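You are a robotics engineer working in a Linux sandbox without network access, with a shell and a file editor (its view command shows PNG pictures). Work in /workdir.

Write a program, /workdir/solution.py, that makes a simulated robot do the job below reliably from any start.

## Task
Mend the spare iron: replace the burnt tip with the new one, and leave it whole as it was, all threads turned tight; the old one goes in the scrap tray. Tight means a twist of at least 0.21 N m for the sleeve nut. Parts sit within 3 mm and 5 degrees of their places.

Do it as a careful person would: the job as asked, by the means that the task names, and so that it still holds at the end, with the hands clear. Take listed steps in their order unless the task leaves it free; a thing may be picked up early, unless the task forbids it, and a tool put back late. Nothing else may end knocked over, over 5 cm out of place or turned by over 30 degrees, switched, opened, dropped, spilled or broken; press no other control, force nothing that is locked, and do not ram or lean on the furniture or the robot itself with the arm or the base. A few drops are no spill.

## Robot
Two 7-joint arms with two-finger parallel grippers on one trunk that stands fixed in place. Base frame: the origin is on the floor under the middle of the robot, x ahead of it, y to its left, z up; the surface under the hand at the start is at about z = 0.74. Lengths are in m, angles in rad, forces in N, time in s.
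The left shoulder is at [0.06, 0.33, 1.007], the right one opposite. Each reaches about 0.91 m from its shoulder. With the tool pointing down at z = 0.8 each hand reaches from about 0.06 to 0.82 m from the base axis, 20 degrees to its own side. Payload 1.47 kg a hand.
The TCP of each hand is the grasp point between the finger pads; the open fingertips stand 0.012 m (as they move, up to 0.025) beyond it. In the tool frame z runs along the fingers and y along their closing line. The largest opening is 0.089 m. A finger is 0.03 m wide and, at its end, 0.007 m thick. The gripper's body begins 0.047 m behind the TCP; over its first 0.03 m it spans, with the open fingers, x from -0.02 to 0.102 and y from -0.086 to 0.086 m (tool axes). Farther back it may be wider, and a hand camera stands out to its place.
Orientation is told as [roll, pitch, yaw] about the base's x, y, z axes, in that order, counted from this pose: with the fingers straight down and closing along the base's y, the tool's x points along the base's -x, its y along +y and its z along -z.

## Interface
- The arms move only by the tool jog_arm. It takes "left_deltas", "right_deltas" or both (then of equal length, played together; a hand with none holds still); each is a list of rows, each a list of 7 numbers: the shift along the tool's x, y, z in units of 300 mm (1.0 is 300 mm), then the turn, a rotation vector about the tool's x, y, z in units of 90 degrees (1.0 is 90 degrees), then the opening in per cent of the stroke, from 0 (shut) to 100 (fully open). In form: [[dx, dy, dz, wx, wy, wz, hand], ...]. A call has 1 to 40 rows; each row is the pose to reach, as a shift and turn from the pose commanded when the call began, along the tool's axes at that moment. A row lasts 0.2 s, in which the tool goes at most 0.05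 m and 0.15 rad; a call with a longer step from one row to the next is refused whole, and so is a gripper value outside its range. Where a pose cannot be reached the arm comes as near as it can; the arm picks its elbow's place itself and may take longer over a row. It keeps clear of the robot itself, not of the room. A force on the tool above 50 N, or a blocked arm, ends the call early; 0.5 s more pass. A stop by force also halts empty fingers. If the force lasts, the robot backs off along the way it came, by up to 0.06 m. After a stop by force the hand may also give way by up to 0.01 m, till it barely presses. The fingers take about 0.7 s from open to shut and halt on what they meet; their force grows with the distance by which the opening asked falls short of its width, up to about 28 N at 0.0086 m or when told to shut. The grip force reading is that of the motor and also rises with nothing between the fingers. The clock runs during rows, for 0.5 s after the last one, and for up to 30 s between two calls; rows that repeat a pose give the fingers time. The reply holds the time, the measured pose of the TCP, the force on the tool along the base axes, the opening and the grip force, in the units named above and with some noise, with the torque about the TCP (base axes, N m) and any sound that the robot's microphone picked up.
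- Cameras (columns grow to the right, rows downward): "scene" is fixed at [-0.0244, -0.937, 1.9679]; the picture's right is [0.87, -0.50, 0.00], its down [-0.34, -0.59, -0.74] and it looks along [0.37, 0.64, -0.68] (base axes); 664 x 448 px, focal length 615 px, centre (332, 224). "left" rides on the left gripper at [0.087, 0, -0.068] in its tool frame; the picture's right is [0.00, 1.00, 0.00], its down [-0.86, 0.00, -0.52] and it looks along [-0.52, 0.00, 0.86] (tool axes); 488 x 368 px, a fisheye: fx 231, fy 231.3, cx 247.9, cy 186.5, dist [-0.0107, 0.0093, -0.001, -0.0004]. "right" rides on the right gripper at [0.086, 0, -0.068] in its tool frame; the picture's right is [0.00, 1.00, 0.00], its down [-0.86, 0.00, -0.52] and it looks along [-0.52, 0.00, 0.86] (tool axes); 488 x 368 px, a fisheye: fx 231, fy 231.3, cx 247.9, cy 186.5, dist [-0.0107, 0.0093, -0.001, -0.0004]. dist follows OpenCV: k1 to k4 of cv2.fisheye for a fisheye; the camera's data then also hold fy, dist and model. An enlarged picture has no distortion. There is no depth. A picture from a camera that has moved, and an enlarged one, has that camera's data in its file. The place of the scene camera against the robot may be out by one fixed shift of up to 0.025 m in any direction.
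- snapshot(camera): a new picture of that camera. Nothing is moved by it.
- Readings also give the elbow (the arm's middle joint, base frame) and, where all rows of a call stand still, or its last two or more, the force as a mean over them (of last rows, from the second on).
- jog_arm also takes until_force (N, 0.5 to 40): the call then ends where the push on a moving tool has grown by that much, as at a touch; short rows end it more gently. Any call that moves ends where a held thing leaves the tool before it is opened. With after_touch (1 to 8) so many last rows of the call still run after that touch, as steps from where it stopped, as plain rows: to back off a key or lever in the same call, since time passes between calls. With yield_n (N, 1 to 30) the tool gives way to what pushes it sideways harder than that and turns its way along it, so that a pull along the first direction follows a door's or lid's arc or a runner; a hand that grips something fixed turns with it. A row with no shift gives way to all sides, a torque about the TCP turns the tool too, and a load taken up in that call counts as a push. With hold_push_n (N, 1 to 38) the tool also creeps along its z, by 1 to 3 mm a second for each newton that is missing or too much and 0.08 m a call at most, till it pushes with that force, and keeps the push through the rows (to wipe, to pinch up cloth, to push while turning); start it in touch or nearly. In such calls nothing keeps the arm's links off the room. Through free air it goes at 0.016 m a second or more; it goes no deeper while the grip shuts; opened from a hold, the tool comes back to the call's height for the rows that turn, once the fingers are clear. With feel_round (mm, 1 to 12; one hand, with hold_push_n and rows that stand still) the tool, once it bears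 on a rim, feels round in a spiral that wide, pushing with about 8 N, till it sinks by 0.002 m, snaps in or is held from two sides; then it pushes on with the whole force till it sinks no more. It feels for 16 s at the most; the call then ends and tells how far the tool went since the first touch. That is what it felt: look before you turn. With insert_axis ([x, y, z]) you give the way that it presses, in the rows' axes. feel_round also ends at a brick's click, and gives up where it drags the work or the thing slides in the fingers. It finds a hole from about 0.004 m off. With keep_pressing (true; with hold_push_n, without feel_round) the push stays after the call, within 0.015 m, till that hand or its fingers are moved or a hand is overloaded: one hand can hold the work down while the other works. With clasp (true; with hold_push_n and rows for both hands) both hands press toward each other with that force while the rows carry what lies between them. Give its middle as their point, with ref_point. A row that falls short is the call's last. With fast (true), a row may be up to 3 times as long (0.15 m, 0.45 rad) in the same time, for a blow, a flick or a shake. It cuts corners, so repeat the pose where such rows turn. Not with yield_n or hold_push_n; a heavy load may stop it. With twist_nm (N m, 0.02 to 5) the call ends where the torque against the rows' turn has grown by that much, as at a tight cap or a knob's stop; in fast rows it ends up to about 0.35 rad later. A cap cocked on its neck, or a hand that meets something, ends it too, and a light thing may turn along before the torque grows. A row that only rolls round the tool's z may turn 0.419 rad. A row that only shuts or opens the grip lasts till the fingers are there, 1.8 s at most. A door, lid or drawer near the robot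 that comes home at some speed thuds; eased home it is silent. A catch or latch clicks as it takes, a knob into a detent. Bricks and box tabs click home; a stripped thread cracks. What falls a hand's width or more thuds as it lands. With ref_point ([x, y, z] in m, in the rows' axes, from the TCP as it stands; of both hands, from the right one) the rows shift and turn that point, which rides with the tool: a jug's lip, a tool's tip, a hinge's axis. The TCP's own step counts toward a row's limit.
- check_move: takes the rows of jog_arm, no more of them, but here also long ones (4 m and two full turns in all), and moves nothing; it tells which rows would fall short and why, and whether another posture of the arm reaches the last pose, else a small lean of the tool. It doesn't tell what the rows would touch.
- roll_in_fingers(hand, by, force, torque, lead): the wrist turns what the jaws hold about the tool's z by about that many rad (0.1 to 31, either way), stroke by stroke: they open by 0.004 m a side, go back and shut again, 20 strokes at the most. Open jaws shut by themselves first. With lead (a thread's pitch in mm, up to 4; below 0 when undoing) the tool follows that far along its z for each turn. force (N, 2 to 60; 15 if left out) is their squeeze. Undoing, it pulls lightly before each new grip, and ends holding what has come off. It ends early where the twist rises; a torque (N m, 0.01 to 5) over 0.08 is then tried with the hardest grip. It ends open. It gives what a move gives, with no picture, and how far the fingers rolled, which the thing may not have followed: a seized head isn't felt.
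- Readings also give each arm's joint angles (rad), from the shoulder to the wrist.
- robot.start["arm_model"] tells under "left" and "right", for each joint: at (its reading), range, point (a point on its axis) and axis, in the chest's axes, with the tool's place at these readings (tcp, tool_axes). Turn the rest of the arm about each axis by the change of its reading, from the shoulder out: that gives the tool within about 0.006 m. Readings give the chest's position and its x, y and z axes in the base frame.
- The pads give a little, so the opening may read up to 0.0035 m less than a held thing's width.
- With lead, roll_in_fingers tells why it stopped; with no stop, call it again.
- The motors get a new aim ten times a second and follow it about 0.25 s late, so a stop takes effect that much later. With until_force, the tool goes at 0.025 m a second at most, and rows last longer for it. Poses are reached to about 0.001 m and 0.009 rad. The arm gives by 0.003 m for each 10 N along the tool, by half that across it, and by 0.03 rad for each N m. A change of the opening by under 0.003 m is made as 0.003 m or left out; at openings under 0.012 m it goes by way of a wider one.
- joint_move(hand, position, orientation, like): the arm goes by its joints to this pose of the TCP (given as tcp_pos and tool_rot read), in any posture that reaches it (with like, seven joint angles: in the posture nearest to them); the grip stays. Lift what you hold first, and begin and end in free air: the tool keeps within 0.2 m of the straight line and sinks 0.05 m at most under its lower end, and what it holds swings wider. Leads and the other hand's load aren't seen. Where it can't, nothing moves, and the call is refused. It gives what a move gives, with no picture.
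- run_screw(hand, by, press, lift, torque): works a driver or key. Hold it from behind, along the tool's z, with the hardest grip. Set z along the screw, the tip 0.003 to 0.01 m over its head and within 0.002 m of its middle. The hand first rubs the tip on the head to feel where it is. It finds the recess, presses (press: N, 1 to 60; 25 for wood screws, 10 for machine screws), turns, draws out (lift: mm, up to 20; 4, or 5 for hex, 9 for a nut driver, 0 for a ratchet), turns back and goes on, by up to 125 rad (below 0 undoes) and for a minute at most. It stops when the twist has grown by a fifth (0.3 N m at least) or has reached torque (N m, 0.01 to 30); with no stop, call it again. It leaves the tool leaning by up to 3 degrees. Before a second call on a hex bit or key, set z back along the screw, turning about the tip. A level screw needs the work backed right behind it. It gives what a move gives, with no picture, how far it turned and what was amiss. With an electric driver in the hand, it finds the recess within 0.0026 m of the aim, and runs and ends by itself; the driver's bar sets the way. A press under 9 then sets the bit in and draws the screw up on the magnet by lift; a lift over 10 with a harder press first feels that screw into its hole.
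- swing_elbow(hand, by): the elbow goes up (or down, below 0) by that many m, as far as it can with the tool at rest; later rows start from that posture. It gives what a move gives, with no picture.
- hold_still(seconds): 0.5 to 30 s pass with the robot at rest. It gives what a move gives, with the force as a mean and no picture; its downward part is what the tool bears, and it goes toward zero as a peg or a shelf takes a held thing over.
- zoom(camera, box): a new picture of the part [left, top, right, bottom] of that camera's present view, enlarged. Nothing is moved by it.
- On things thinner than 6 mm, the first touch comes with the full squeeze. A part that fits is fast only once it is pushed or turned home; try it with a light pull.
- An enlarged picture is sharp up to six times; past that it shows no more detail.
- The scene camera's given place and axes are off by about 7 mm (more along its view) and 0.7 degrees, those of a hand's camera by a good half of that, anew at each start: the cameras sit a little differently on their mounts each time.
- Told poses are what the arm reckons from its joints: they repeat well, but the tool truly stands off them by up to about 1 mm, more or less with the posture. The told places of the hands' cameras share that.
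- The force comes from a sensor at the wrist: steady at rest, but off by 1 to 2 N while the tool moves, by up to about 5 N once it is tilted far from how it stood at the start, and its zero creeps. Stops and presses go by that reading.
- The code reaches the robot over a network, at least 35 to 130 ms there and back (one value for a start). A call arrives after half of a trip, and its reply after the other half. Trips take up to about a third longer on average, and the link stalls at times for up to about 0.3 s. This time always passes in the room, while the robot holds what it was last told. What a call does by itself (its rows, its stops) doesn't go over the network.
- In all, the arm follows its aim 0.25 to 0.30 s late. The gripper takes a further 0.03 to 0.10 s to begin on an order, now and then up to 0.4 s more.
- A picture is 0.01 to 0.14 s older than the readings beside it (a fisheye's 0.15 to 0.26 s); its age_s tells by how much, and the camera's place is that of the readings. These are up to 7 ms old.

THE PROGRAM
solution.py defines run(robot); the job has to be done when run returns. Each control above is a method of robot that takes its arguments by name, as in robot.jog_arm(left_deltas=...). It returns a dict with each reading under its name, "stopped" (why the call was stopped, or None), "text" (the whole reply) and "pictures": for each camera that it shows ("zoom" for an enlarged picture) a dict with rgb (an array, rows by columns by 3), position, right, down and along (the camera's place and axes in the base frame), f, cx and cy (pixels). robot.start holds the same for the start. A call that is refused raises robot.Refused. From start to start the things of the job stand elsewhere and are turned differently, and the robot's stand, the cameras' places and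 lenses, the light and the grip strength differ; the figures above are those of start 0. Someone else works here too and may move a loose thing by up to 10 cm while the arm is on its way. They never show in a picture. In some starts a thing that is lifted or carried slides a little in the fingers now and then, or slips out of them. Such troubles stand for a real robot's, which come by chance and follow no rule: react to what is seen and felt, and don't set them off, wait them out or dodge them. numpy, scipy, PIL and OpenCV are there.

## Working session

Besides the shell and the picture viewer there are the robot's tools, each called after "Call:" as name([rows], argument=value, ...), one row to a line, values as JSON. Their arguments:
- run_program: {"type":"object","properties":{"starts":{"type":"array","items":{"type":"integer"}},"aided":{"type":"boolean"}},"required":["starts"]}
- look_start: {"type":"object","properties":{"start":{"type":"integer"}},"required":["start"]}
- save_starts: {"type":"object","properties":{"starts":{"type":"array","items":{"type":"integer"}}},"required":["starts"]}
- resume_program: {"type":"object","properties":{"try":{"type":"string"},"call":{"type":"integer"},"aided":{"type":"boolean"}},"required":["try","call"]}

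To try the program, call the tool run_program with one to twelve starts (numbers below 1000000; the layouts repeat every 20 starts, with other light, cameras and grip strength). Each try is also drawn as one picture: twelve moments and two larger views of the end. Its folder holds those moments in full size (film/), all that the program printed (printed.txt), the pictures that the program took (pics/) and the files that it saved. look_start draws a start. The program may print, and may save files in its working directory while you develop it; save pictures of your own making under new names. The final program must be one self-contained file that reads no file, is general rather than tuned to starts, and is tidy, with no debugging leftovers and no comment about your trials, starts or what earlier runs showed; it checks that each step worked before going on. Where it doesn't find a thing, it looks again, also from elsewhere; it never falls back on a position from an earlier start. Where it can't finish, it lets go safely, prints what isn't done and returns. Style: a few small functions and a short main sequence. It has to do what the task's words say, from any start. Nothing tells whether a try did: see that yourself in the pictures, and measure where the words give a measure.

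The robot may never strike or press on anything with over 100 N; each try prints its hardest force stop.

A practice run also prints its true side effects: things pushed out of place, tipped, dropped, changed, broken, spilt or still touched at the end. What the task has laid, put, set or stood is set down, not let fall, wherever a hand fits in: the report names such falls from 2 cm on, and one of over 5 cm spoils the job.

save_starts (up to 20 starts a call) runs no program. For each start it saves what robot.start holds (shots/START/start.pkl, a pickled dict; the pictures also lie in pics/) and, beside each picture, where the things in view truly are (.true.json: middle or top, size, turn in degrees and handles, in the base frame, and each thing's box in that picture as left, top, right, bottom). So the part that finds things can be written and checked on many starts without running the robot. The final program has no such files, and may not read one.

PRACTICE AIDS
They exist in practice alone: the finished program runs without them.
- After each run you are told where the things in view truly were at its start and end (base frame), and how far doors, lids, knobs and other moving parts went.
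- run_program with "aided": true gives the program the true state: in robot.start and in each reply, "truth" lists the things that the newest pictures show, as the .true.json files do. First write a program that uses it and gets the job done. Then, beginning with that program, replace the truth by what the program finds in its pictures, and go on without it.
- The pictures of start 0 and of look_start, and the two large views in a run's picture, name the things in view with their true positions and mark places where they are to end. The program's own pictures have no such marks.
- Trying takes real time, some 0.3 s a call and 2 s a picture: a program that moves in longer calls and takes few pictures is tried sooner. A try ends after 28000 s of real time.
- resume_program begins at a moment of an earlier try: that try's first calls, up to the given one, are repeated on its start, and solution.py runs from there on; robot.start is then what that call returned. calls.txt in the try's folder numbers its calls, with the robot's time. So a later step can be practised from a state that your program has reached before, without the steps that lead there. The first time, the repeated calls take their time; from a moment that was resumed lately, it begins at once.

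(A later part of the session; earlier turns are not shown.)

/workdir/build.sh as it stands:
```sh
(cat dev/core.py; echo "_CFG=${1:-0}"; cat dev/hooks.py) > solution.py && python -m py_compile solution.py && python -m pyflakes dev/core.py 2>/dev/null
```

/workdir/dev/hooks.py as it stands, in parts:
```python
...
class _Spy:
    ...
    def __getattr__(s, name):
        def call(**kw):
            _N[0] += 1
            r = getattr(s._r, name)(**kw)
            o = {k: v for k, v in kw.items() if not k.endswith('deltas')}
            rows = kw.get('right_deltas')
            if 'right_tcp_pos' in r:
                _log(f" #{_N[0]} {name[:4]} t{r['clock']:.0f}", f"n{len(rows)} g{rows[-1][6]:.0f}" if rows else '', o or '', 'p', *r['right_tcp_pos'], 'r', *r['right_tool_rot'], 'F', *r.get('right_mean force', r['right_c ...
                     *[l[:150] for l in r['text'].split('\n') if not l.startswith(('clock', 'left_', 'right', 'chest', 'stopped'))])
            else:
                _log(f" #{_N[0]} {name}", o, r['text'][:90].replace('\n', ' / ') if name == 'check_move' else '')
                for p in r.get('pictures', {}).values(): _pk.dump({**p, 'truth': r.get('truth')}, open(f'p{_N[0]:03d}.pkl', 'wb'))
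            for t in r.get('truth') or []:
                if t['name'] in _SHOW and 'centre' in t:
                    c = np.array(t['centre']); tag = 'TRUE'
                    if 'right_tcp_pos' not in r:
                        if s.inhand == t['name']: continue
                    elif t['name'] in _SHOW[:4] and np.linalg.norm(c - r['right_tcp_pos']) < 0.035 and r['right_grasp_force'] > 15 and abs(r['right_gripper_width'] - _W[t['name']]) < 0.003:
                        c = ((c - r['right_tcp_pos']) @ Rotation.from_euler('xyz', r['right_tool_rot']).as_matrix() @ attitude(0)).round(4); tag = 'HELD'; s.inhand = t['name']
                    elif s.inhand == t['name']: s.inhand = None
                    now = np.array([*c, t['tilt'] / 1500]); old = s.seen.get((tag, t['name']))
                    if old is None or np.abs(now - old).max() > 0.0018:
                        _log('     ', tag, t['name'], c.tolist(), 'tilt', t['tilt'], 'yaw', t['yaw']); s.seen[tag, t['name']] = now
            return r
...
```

Call:
run_program(starts=[0,2,6,9,10,12], aided=true)

```text
start 0: the program ran to its end; ended at 2 s after 1 calls; force stops 0; side effects: none; picture: runs/018_start0/film.png
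truly, at the start (base frame, m): new tip middle [0.552, -0.034, 0.783], turned -87.0 degrees; tip sleeve middle [0.505, 0.04, 0.851], turned -90.0 degrees; sleeve nut middle [0.505, 0.04, 0.829], turned -90.0 degrees; burnt tip middle [0.505, 0.04, 0.861], turned -90.0 degrees; scrap tray top [0.47, 0.178, 0.744], turned -90.0 degrees; scrap tray middle [0.47, 0.178, 0.753], turned -90.0 degrees; power supply switch middle [0.578, -0.23, 0.782], turned to -12.0 degrees (shut -12.0, open 12.0); black plug middle [0.518, -0.259, 0.746], turned -90.0 degrees; tip stand middle [0.592, -0.031, 0.751], turned 3.0 degrees; black test lead middle [0.416, -0.29, 0.743]; power supply middle [0.65, -0.278, 0.792], turned -90.0 degrees; black plug middle [0.524, -0.321, 0.746], turned -90.0 degrees; red plug middle [0.525, -0.382, 0.746], turned -90.0 degrees; red test lead middle [0.417, -0.412, 0.743]; leaflet middle [0.792, 0.052, 0.873], turned -89.0 degrees
truly, at the end (base frame, m): new tip middle [0.552, -0.034, 0.783], turned -87.0 degrees; tip sleeve middle [0.505, 0.04, 0.851], turned -90.0 degrees; sleeve nut middle [0.505, 0.04, 0.829], turned -90.0 degrees; burnt tip middle [0.505, 0.04, 0.861], turned -90.0 degrees; scrap tray top [0.47, 0.178, 0.744], turned -90.0 degrees; power supply switch middle [0.578, -0.23, 0.782], turned to -12.0 degrees (shut -12.0, open 12.0); black plug middle [0.518, -0.259, 0.746], turned -90.0 degrees; tip stand middle [0.592, -0.031, 0.751], turned 3.0 degrees; black test lead middle [0.416, -0.29, 0.743]; power supply middle [0.65, -0.278, 0.792], turned -90.0 degrees; black plug middle [0.524, -0.321, 0.746], turned -90.0 degrees; red plug middle [0.525, -0.382, 0.746], turned -90.0 degrees; scrap tray middle [0.47, 0.178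, 0.753], turned -90.0 degrees; red test lead middle [0.417, -0.412, 0.743]; leaflet middle [0.792, 0.052, 0.873], turned -89.0 degrees
truly, parts that move: power supply switch turns from -12 (shut) to 12 (open) degrees: -12 at the start, -12 to -12 on the way, -12 at the end
Traceback (most recent call last):
  File "solution.py", line 1000, in run
    try: _run(_Spy(robot))
         ~~~~^^^^^^^^^^^^^
  File "solution.py", line 902, in run
    park_left(robot)
    ~~~~~~~~~^^^^^^^
  File "solution.py", line 895, in park_left
    robot.jog_arm(left_deltas=[[*map(float, shift * k / count / 0.3), 0, 0, 0, 100] for k in range(1, count + 1)])
    ~~~~~~~~~~~~~^^^^^^^^^^^^^^^^^^^^^^^^^^^^^^^^^^^^^^^^^^^^^^^^^^^^^^^^^^^^^^^^^^^^^^^^^^^^^^^^^^^^^^^^^^^^^^^^^
  File "solution.py", line 954, in call
    now = np.array([*c, t['tilt'] / 1500]); old = s.seen.get((tag, t['name']))
                        ~^^^^^^^^
KeyError: 'tilt'

start 2: the program ran to its end; ended at 3 s after 1 calls; force stops 0; side effects: none; picture: runs/018_start2/film.png
truly, at the start (base frame, m): new tip middle [0.378, -0.156, 0.783], turned -108.0 degrees; tip sleeve middle [0.405, -0.01, 0.851], turned -90.0 degrees; sleeve nut middle [0.405, -0.01, 0.829], turned -90.0 degrees; burnt tip middle [0.405, -0.01, 0.861], turned -90.0 degrees; scrap tray top [0.296, -0.035, 0.744], turned 169.0 degrees; power supply switch middle [0.478, -0.279, 0.782], turned to -12.0 degrees (shut -12.0, open 12.0); power supply middle [0.55, -0.328, 0.792], turned -90.0 degrees; black plug middle [0.418, -0.309, 0.746], turned -90.0 degrees; tip stand middle [0.416, -0.169, 0.751], turned -18.0 degrees; black test lead middle [0.317, -0.34, 0.743]; black plug middle [0.424, -0.371, 0.746], turned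 -90.0 degrees; scrap tray middle [0.296, -0.035, 0.753], turned 169.0 degrees; red plug middle [0.425, -0.432, 0.746], turned -90.0 degrees; leaflet middle [0.658, -0.031, 0.873], turned -89.0 degrees; red test lead middle [0.317, -0.462, 0.743]; red plug middle [0.417, -0.494, 0.746], turned -90.0 degrees
truly, at the end (base frame, m): new tip middle [0.378, -0.156, 0.783], turned -108.0 degrees; tip sleeve middle [0.405, -0.01, 0.851], turned -90.0 degrees; sleeve nut middle [0.405, -0.01, 0.829], turned -90.0 degrees; burnt tip middle [0.405, -0.01, 0.861], turned -90.0 degrees; scrap tray top [0.296, -0.035, 0.744], turned 169.0 degrees; power supply switch middle [0.478, -0.279, 0.782], turned to -12.0 degrees (shut -12.0, open 12.0); power supply middle [0.55, -0.328, 0.792], turned -90.0 degrees; black plug middle [0.418, -0.309, 0.746], turned -90.0 degrees; tip stand middle [0.416, -0.169, 0.751], turned -18.0 degrees; black test lead middle [0.317, -0.34, 0.743]; black plug middle [0.424, -0.371, 0.746], turned -90.0 degrees; red plug middle [0.425, -0.432, 0.746], turned -90.0 degrees; red test lead middle [0.317, -0.462, 0.743]; red plug middle [0.417, -0.494, 0.746], turned -90.0 degrees
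truly, parts that move: power supply switch turns from -12 (shut) to 12 (open) degrees: -12 at the start, -12 to -12 on the way, -12 at the end
Traceback (most recent call last):
  File "solution.py", line 1000, in run
    try: _run(_Spy(robot))
         ~~~~^^^^^^^^^^^^^
  File "solution.py", line 902, in run
    park_left(robot)
    ~~~~~~~~~^^^^^^^
  File "solution.py", line 895, in park_left
    robot.jog_arm(left_deltas=[[*map(float, shift * k / count / 0.3), 0, 0, 0, 100] for k in range(1, count + 1)])
    ~~~~~~~~~~~~~^^^^^^^^^^^^^^^^^^^^^^^^^^^^^^^^^^^^^^^^^^^^^^^^^^^^^^^^^^^^^^^^^^^^^^^^^^^^^^^^^^^^^^^^^^^^^^^^^
  File "solution.py", line 954, in call
    now = np.array([*c, t['tilt'] / 1500]); old = s.seen.get((tag, t['name']))
                        ~^^^^^^^^
KeyError: 'tilt'

start 6: the program ran to its end; ended at 3 s after 1 calls; force stops 0; side effects: none; picture: runs/018_start6/film.png
truly, at the start (base frame, m): new tip middle [0.409, -0.232, 0.783], turned -67.0 degrees; tip sleeve middle [0.405, -0.06, 0.851], turned -90.0 degrees; sleeve nut middle [0.405, -0.06, 0.829], turned -90.0 degrees; burnt tip middle [0.405, -0.06, 0.861], turned -90.0 degrees; scrap tray top [0.37, 0.078, 0.744], turned -90.0 degrees; scrap tray middle [0.37, 0.078, 0.753], turned -90.0 degrees; tip stand middle [0.445, -0.216, 0.751], turned 23.0 degrees; light switch rocker middle [0.834, 0.0, 1.243], turned to 7.0 degrees (shut -7.0, open 7.0); power supply switch middle [0.478, -0.33, 0.782], turned to -12.0 degrees (shut -12.0, open 12.0); leaflet middle [0.689, -0.054, 0.873], turned -86.0 degrees; black plug middle [0.418, -0.359, 0.746], turned -90.0 degrees; black test lead middle [0.316, -0.39, 0.743]; power supply middle [0.55, -0.378,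 0.792], turned -90.0 degrees
truly, at the end (base frame, m): new tip middle [0.409, -0.232, 0.783], turned -67.0 degrees; tip sleeve middle [0.405, -0.06, 0.851], turned -90.0 degrees; sleeve nut middle [0.405, -0.06, 0.829], turned -90.0 degrees; burnt tip middle [0.405, -0.06, 0.861], turned -90.0 degrees; scrap tray top [0.37, 0.078, 0.744], turned -90.0 degrees; tip stand middle [0.445, -0.216, 0.751], turned 23.0 degrees; power supply switch middle [0.478, -0.33, 0.782], turned to -12.0 degrees (shut -12.0, open 12.0); black plug middle [0.418, -0.359, 0.746], turned -90.0 degrees; black test lead middle [0.316, -0.39, 0.743]; power supply middle [0.55, -0.378, 0.792], turned -90.0 degrees
truly, parts that move: light switch rocker turns from -7 (shut) to 7 (open) degrees: 7 at the start, 7 to 7 on the way, 7 at the end; power supply switch turns from -12 (shut) to 12 (open) degrees: -12 at the start, -12 to -12 on the way, -12 at the end
Traceback (most recent call last):
  File "solution.py", line 1000, in run
    try: _run(_Spy(robot))
         ~~~~^^^^^^^^^^^^^
  File "solution.py", line 902, in run
    park_left(robot)
    ~~~~~~~~~^^^^^^^
  File "solution.py", line 895, in park_left
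    robot.jog_arm(left_deltas=[[*map(float, shift * k / count / 0.3), 0, 0, 0, 100] for k in range(1, count + 1)])
    ~~~~~~~~~~~~~^^^^^^^^^^^^^^^^^^^^^^^^^^^^^^^^^^^^^^^^^^^^^^^^^^^^^^^^^^^^^^^^^^^^^^^^^^^^^^^^^^^^^^^^^^^^^^^^^
  File "solution.py", line 954, in call
    now = np.array([*c, t['tilt'] / 1500]); old = s.seen.get((tag, t['name']))
                        ~^^^^^^^^
KeyError: 'tilt'

start 9: the program ran to its end; ended at 2 s after 1 calls; force stops 0; side effects: none; picture: runs/018_start9/film.png
truly, at the start (base frame, m): new tip middle [0.301, -0.115, 0.783], turned -122.0 degrees; tip sleeve middle [0.405, 0.04, 0.851], turned -90.0 degrees; sleeve nut middle [0.405, 0.04, 0.829], turned -90.0 degrees; burnt tip middle [0.405, 0.04, 0.861], turned -90.0 degrees; scrap tray top [0.37, 0.178, 0.744], turned -90.0 degrees; tip stand middle [0.335, -0.136, 0.751], turned -32.0 degrees; power supply switch middle [0.478, -0.229, 0.782], turned to -12.0 degrees (shut -12.0, open 12.0); scrap tray middle [0.37, 0.178, 0.753], turned -90.0 degrees; leaflet middle [0.595, 0.033, 0.873], turned -90.0 degrees; black plug middle [0.418, -0.259, 0.746], turned -90.0 degrees; power supply middle [0.55, -0.278, 0.792], turned -90.0 degrees; black test lead middle [0.317, -0.29, 0.743]; black plug middle [0.424, -0.321, 0.746], turned -90.0 degrees
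truly, at the end (base frame, m): new tip middle [0.301, -0.115, 0.783], turned -122.0 degrees; tip sleeve middle [0.405, 0.04, 0.851], turned -90.0 degrees; sleeve nut middle [0.405, 0.04, 0.829], turned -90.0 degrees; burnt tip middle [0.405, 0.04, 0.861], turned -90.0 degrees; scrap tray top [0.37, 0.178, 0.744], turned -90.0 degrees; tip stand middle [0.335, -0.136, 0.751], turned -32.0 degrees; power supply switch middle [0.478, -0.229, 0.782], turned to -12.0 degrees (shut -12.0, open 12.0); leaflet middle [0.595, 0.033, 0.873], turned -90.0 degrees; black plug middle [0.418, -0.259, 0.746], turned -90.0 degrees; power supply middle [0.55, -0.278, 0.792], turned -90.0 degrees; black test lead middle [0.317, -0.29, 0.743]; black plug middle [0.424, -0.321, 0.746], turned -90.0 degrees; scrap tray middle [0.37, 0.178, 0.753], turned -90.0 degrees
truly, parts that move: power supply switch turns from -12 (shut) to 12 (open) degrees: -12 at the start, -12 to -12 on the way, -12 at the end
Traceback (most recent call last):
  File "solution.py", line 1000, in run
    try: _run(_Spy(robot))
         ~~~~^^^^^^^^^^^^^
  File "solution.py", line 902, in run
    park_left(robot)
    ~~~~~~~~~^^^^^^^
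  File "solution.py", line 895, in park_left
    robot.jog_arm(left_deltas=[[*map(float, shift * k / count / 0.3), 0, 0, 0, 100] for k in range(1, count + 1)])
    ~~~~~~~~~~~~~^^^^^^^^^^^^^^^^^^^^^^^^^^^^^^^^^^^^^^^^^^^^^^^^^^^^^^^^^^^^^^^^^^^^^^^^^^^^^^^^^^^^^^^^^^^^^^^^^
  File "solution.py", line 954, in call
    now = np.array([*c, t['tilt'] / 1500]); old = s.seen.get((tag, t['name']))
                        ~^^^^^^^^
KeyError: 'tilt'

start 10: the program ran to its end; ended at 3 s after 1 calls; force stops 0; side effects: none; picture: runs/018_start10/film.png
truly, at the start (base frame, m): new tip middle [0.415, -0.126, 0.783], turned -112.0 degrees; tip sleeve middle [0.505, -0.01, 0.851], turned -90.0 degrees; sleeve nut middle [0.505, -0.01, 0.829], turned -90.0 degrees; burnt tip middle [0.505, -0.01, 0.861], turned -90.0 degrees; scrap tray top [0.47, 0.128, 0.744], turned -90.0 degrees; tip stand middle [0.452, -0.141, 0.751], turned -22.0 degrees; power supply switch middle [0.578, -0.279, 0.782], turned to -12.0 degrees (shut -12.0, open 12.0); black plug middle [0.518, -0.309, 0.746], turned -90.0 degrees; black test lead middle [0.417, -0.34, 0.743]; black plug middle [0.524, -0.371, 0.746], turned -90.0 degrees; power supply middle [0.65, -0.328, 0.792], turned -90.0 degrees; red plug middle [0.525, -0.432, 0.746], turned -90.0 degrees; red test lead middle [0.417, -0.462, 0.743]; scrap tray middle [0.47, 0.128, 0.753], turned -90.0 degrees; leaflet middle [0.736, -0.007, 0.873], turned -94.0 degrees; red plug middle [0.517, -0.494, 0.746], turned -90.0 degrees
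truly, at the end (base frame, m): new tip middle [0.415, -0.126, 0.783], turned -112.0 degrees; tip sleeve middle [0.505, -0.01, 0.851], turned -90.0 degrees; sleeve nut middle [0.505, -0.01, 0.829], turned -90.0 degrees; burnt tip middle [0.505, -0.01, 0.861], turned -90.0 degrees; scrap tray top [0.47, 0.128, 0.744], turned -90.0 degrees; tip stand middle [0.452, -0.141, 0.751], turned -22.0 degrees; power supply switch middle [0.578, -0.279, 0.782], turned to -12.0 degrees (shut -12.0, open 12.0); black plug middle [0.518, -0.309, 0.746], turned -90.0 degrees; black test lead middle [0.417, -0.34, 0.743]; black plug middle [0.524, -0.371, 0.746], turned -90.0 degrees; power supply middle [0.65, -0.328, 0.792], turned -90.0 degrees; red plug middle [0.525, -0.432, 0.746], turned -90.0 degrees; red test lead middle [0.417, -0.462, 0.743]; leaflet middle [0.736, -0.007, 0.873], turned -94.0 degrees; red plug middle [0.517, -0.494, 0.746], turned -90.0 degrees; scrap tray middle [0.47, 0.128, 0.753], turned -90.0 degrees
truly, parts that move: power supply switch turns from -12 (shut) to 12 (open) degrees: -12 at the start, -12 to -12 on the way, -12 at the end
Traceback (most recent call last):
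  File "solution.py", line 1000, in run
    try: _run(_Spy(robot))
         ~~~~^^^^^^^^^^^^^
  File "solution.py", line 902, in run
    park_left(robot)
    ~~~~~~~~~^^^^^^^
  File "solution.py", line 895, in park_left
    robot.jog_arm(left_deltas=[[*map(float, shift * k / count / 0.3), 0, 0, 0, 100] for k in range(1, count + 1)])
    ~~~~~~~~~~~~~^^^^^^^^^^^^^^^^^^^^^^^^^^^^^^^^^^^^^^^^^^^^^^^^^^^^^^^^^^^^^^^^^^^^^^^^^^^^^^^^^^^^^^^^^^^^^^^^^
  File "solution.py", line 954, in call
    now = np.array([*c, t['tilt'] / 1500]); old = s.seen.get((tag, t['name']))
                        ~^^^^^^^^
KeyError: 'tilt'

start 12: the program ran to its end; ended at 2 s after 1 calls; force stops 0; side effects: none; picture: runs/018_start12/film.png
truly, at the start (base frame, m): new tip middle [0.339, -0.081, 0.783], turned -77.0 degrees; tip sleeve middle [0.405, 0.09, 0.851], turned -90.0 degrees; sleeve nut middle [0.405, 0.09, 0.829], turned -90.0 degrees; burnt tip middle [0.405, 0.09, 0.861], turned -90.0 degrees; scrap tray top [0.321, 0.066, 0.744], turned 26.0 degrees; power supply switch middle [0.478, -0.179, 0.782], turned to -12.0 degrees (shut -12.0, open 12.0); tip stand middle [0.378, -0.073, 0.751], turned 13.0 degrees; black plug middle [0.418, -0.209, 0.746], turned -90.0 degrees; power supply middle [0.55, -0.228, 0.792], turned -90.0 degrees; black test lead middle [0.317, -0.24, 0.743]; black plug middle [0.424, -0.271, 0.746], turned -90.0 degrees; scrap tray middle [0.321, 0.066, 0.753], turned 26.0 degrees; red plug middle [0.425, -0.332, 0.746], turned -90.0 degrees; red test lead middle [0.317, -0.362, 0.743]; red plug middle [0.417, -0.394, 0.746], turned -90.0 degrees
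truly, at the end (base frame, m): new tip middle [0.339, -0.081, 0.783], turned -77.0 degrees; tip sleeve middle [0.405, 0.09, 0.851], turned -90.0 degrees; sleeve nut middle [0.405, 0.09, 0.829], turned -90.0 degrees; burnt tip middle [0.405, 0.09, 0.861], turned -90.0 degrees; scrap tray top [0.321, 0.066, 0.744], turned 26.0 degrees; power supply switch middle [0.478, -0.179, 0.782], turned to -12.0 degrees (shut -12.0, open 12.0); tip stand middle [0.378, -0.073, 0.751], turned 13.0 degrees; black plug middle [0.418, -0.209, 0.746], turned -90.0 degrees; power supply middle [0.55, -0.228, 0.792], turned -90.0 degrees; black test lead middle [0.317, -0.24, 0.743]; black plug middle [0.424, -0.271, 0.746], turned -90.0 degrees; scrap tray middle [0.321, 0.066, 0.753], turned 26.0 degrees; red plug middle [0.425, -0.332, 0.746], turned -90.0 degrees; red test lead middle [0.317, -0.362, 0.743]; red plug middle [0.417, -0.394, 0.746], turned -90.0 degrees
truly, parts that move: power supply switch turns from -12 (shut) to 12 (open) degrees: -12 at the start, -12 to -12 on the way, -12 at the end
Traceback (most recent call last):
  File "solution.py", line 1000, in run
    try: _run(_Spy(robot))
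         ~~~~^^^^^^^^^^^^^
  File "solution.py", line 902, in run
    park_left(robot)
    ~~~~~~~~~^^^^^^^
  File "solution.py", line 895, in park_left
    robot.jog_arm(left_deltas=[[*map(float, shift * k / count / 0.3), 0, 0, 0, 100] for k in range(1, count + 1)])
    ~~~~~~~~~~~~~^^^^^^^^^^^^^^^^^^^^^^^^^^^^^^^^^^^^^^^^^^^^^^^^^^^^^^^^^^^^^^^^^^^^^^^^^^^^^^^^^^^^^^^^^^^^^^^^^
  File "solution.py", line 954, in call
    now = np.array([*c, t['tilt'] / 1500]); old = s.seen.get((tag, t['name']))
                        ~^^^^^^^^
KeyError: 'tilt'
```

```bash
cd /workdir && sed -i "s/t\['tilt'\]/t.get('tilt', 0)/g; s/t\['yaw'\]/t.get('yaw')/g" dev/hooks.py && sh build.sh 2; rm -rf runs/018*
```

```text
(no output)
```

Call:
run_program(starts=[0], aided=true)

```text
start 0: the program ran to its end; ended at 467 s after 298 calls; force stops 0; side effects: none; picture: runs/019_start0/film.png
truly, at the start (base frame, m): new tip middle [0.552, -0.034, 0.783], turned -87.0 degrees; tip sleeve middle [0.505, 0.04, 0.851], turned -90.0 degrees; sleeve nut middle [0.505, 0.04, 0.829], turned -90.0 degrees; burnt tip middle [0.505, 0.04, 0.861], turned -90.0 degrees; scrap tray top [0.47, 0.178, 0.744], turned -90.0 degrees; scrap tray middle [0.47, 0.178, 0.753], turned -90.0 degrees; power supply switch middle [0.578, -0.23, 0.782], turned to -12.0 degrees (shut -12.0, open 12.0); black plug middle [0.518, -0.259, 0.746], turned -90.0 degrees; tip stand middle [0.592, -0.031, 0.751], turned 3.0 degrees; black test lead middle [0.416, -0.29, 0.743]; power supply middle [0.65, -0.278, 0.792], turned -90.0 degrees; black plug middle [0.524, -0.321, 0.746], turned -90.0 degrees; red plug middle [0.525, -0.382, 0.746], turned -90.0 degrees; red test lead middle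 [0.417, -0.412, 0.743]; leaflet middle [0.792, 0.052, 0.873], turned -89.0 degrees
truly, at the end (base frame, m): new tip middle [0.552, -0.034, 0.783], turned -87.0 degrees; tip sleeve middle [0.415, 0.054, 0.76], turned -86.0 degrees; sleeve nut middle [0.322, 0.055, 0.747], turned 43.0 degrees; burnt tip middle [0.5, 0.128, 0.746], turned -91.0 degrees; scrap tray top [0.472, 0.179, 0.744], turned -89.0 degrees; scrap tray middle [0.472, 0.179, 0.753], turned -89.0 degrees; tip stand middle [0.592, -0.031, 0.751], turned 3.0 degrees; leaflet middle [0.792, 0.052, 0.873], turned -89.0 degrees
truly, parts that move: power supply switch turns from -12 (shut) to 12 (open) degrees: -12 at the start, -12 to -12 on the way, -12 at the end
the sleeve nut slipped out of the fingers
the burnt tip slipped out of the fingers
the hand met nothing to bear on
the hand met nothing to bear on
the hand met nothing to bear on
the fingers did not get the burnt tip
the hand met nothing to bear on
the hand met nothing to bear on
the fingers did not get the burnt tip
the fingers did not get the burnt tip
the hand met nothing to bear on
Not done: scrap the burnt tip, put on the new tip, put on the sleeve, fasten the sleeve nut.
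```

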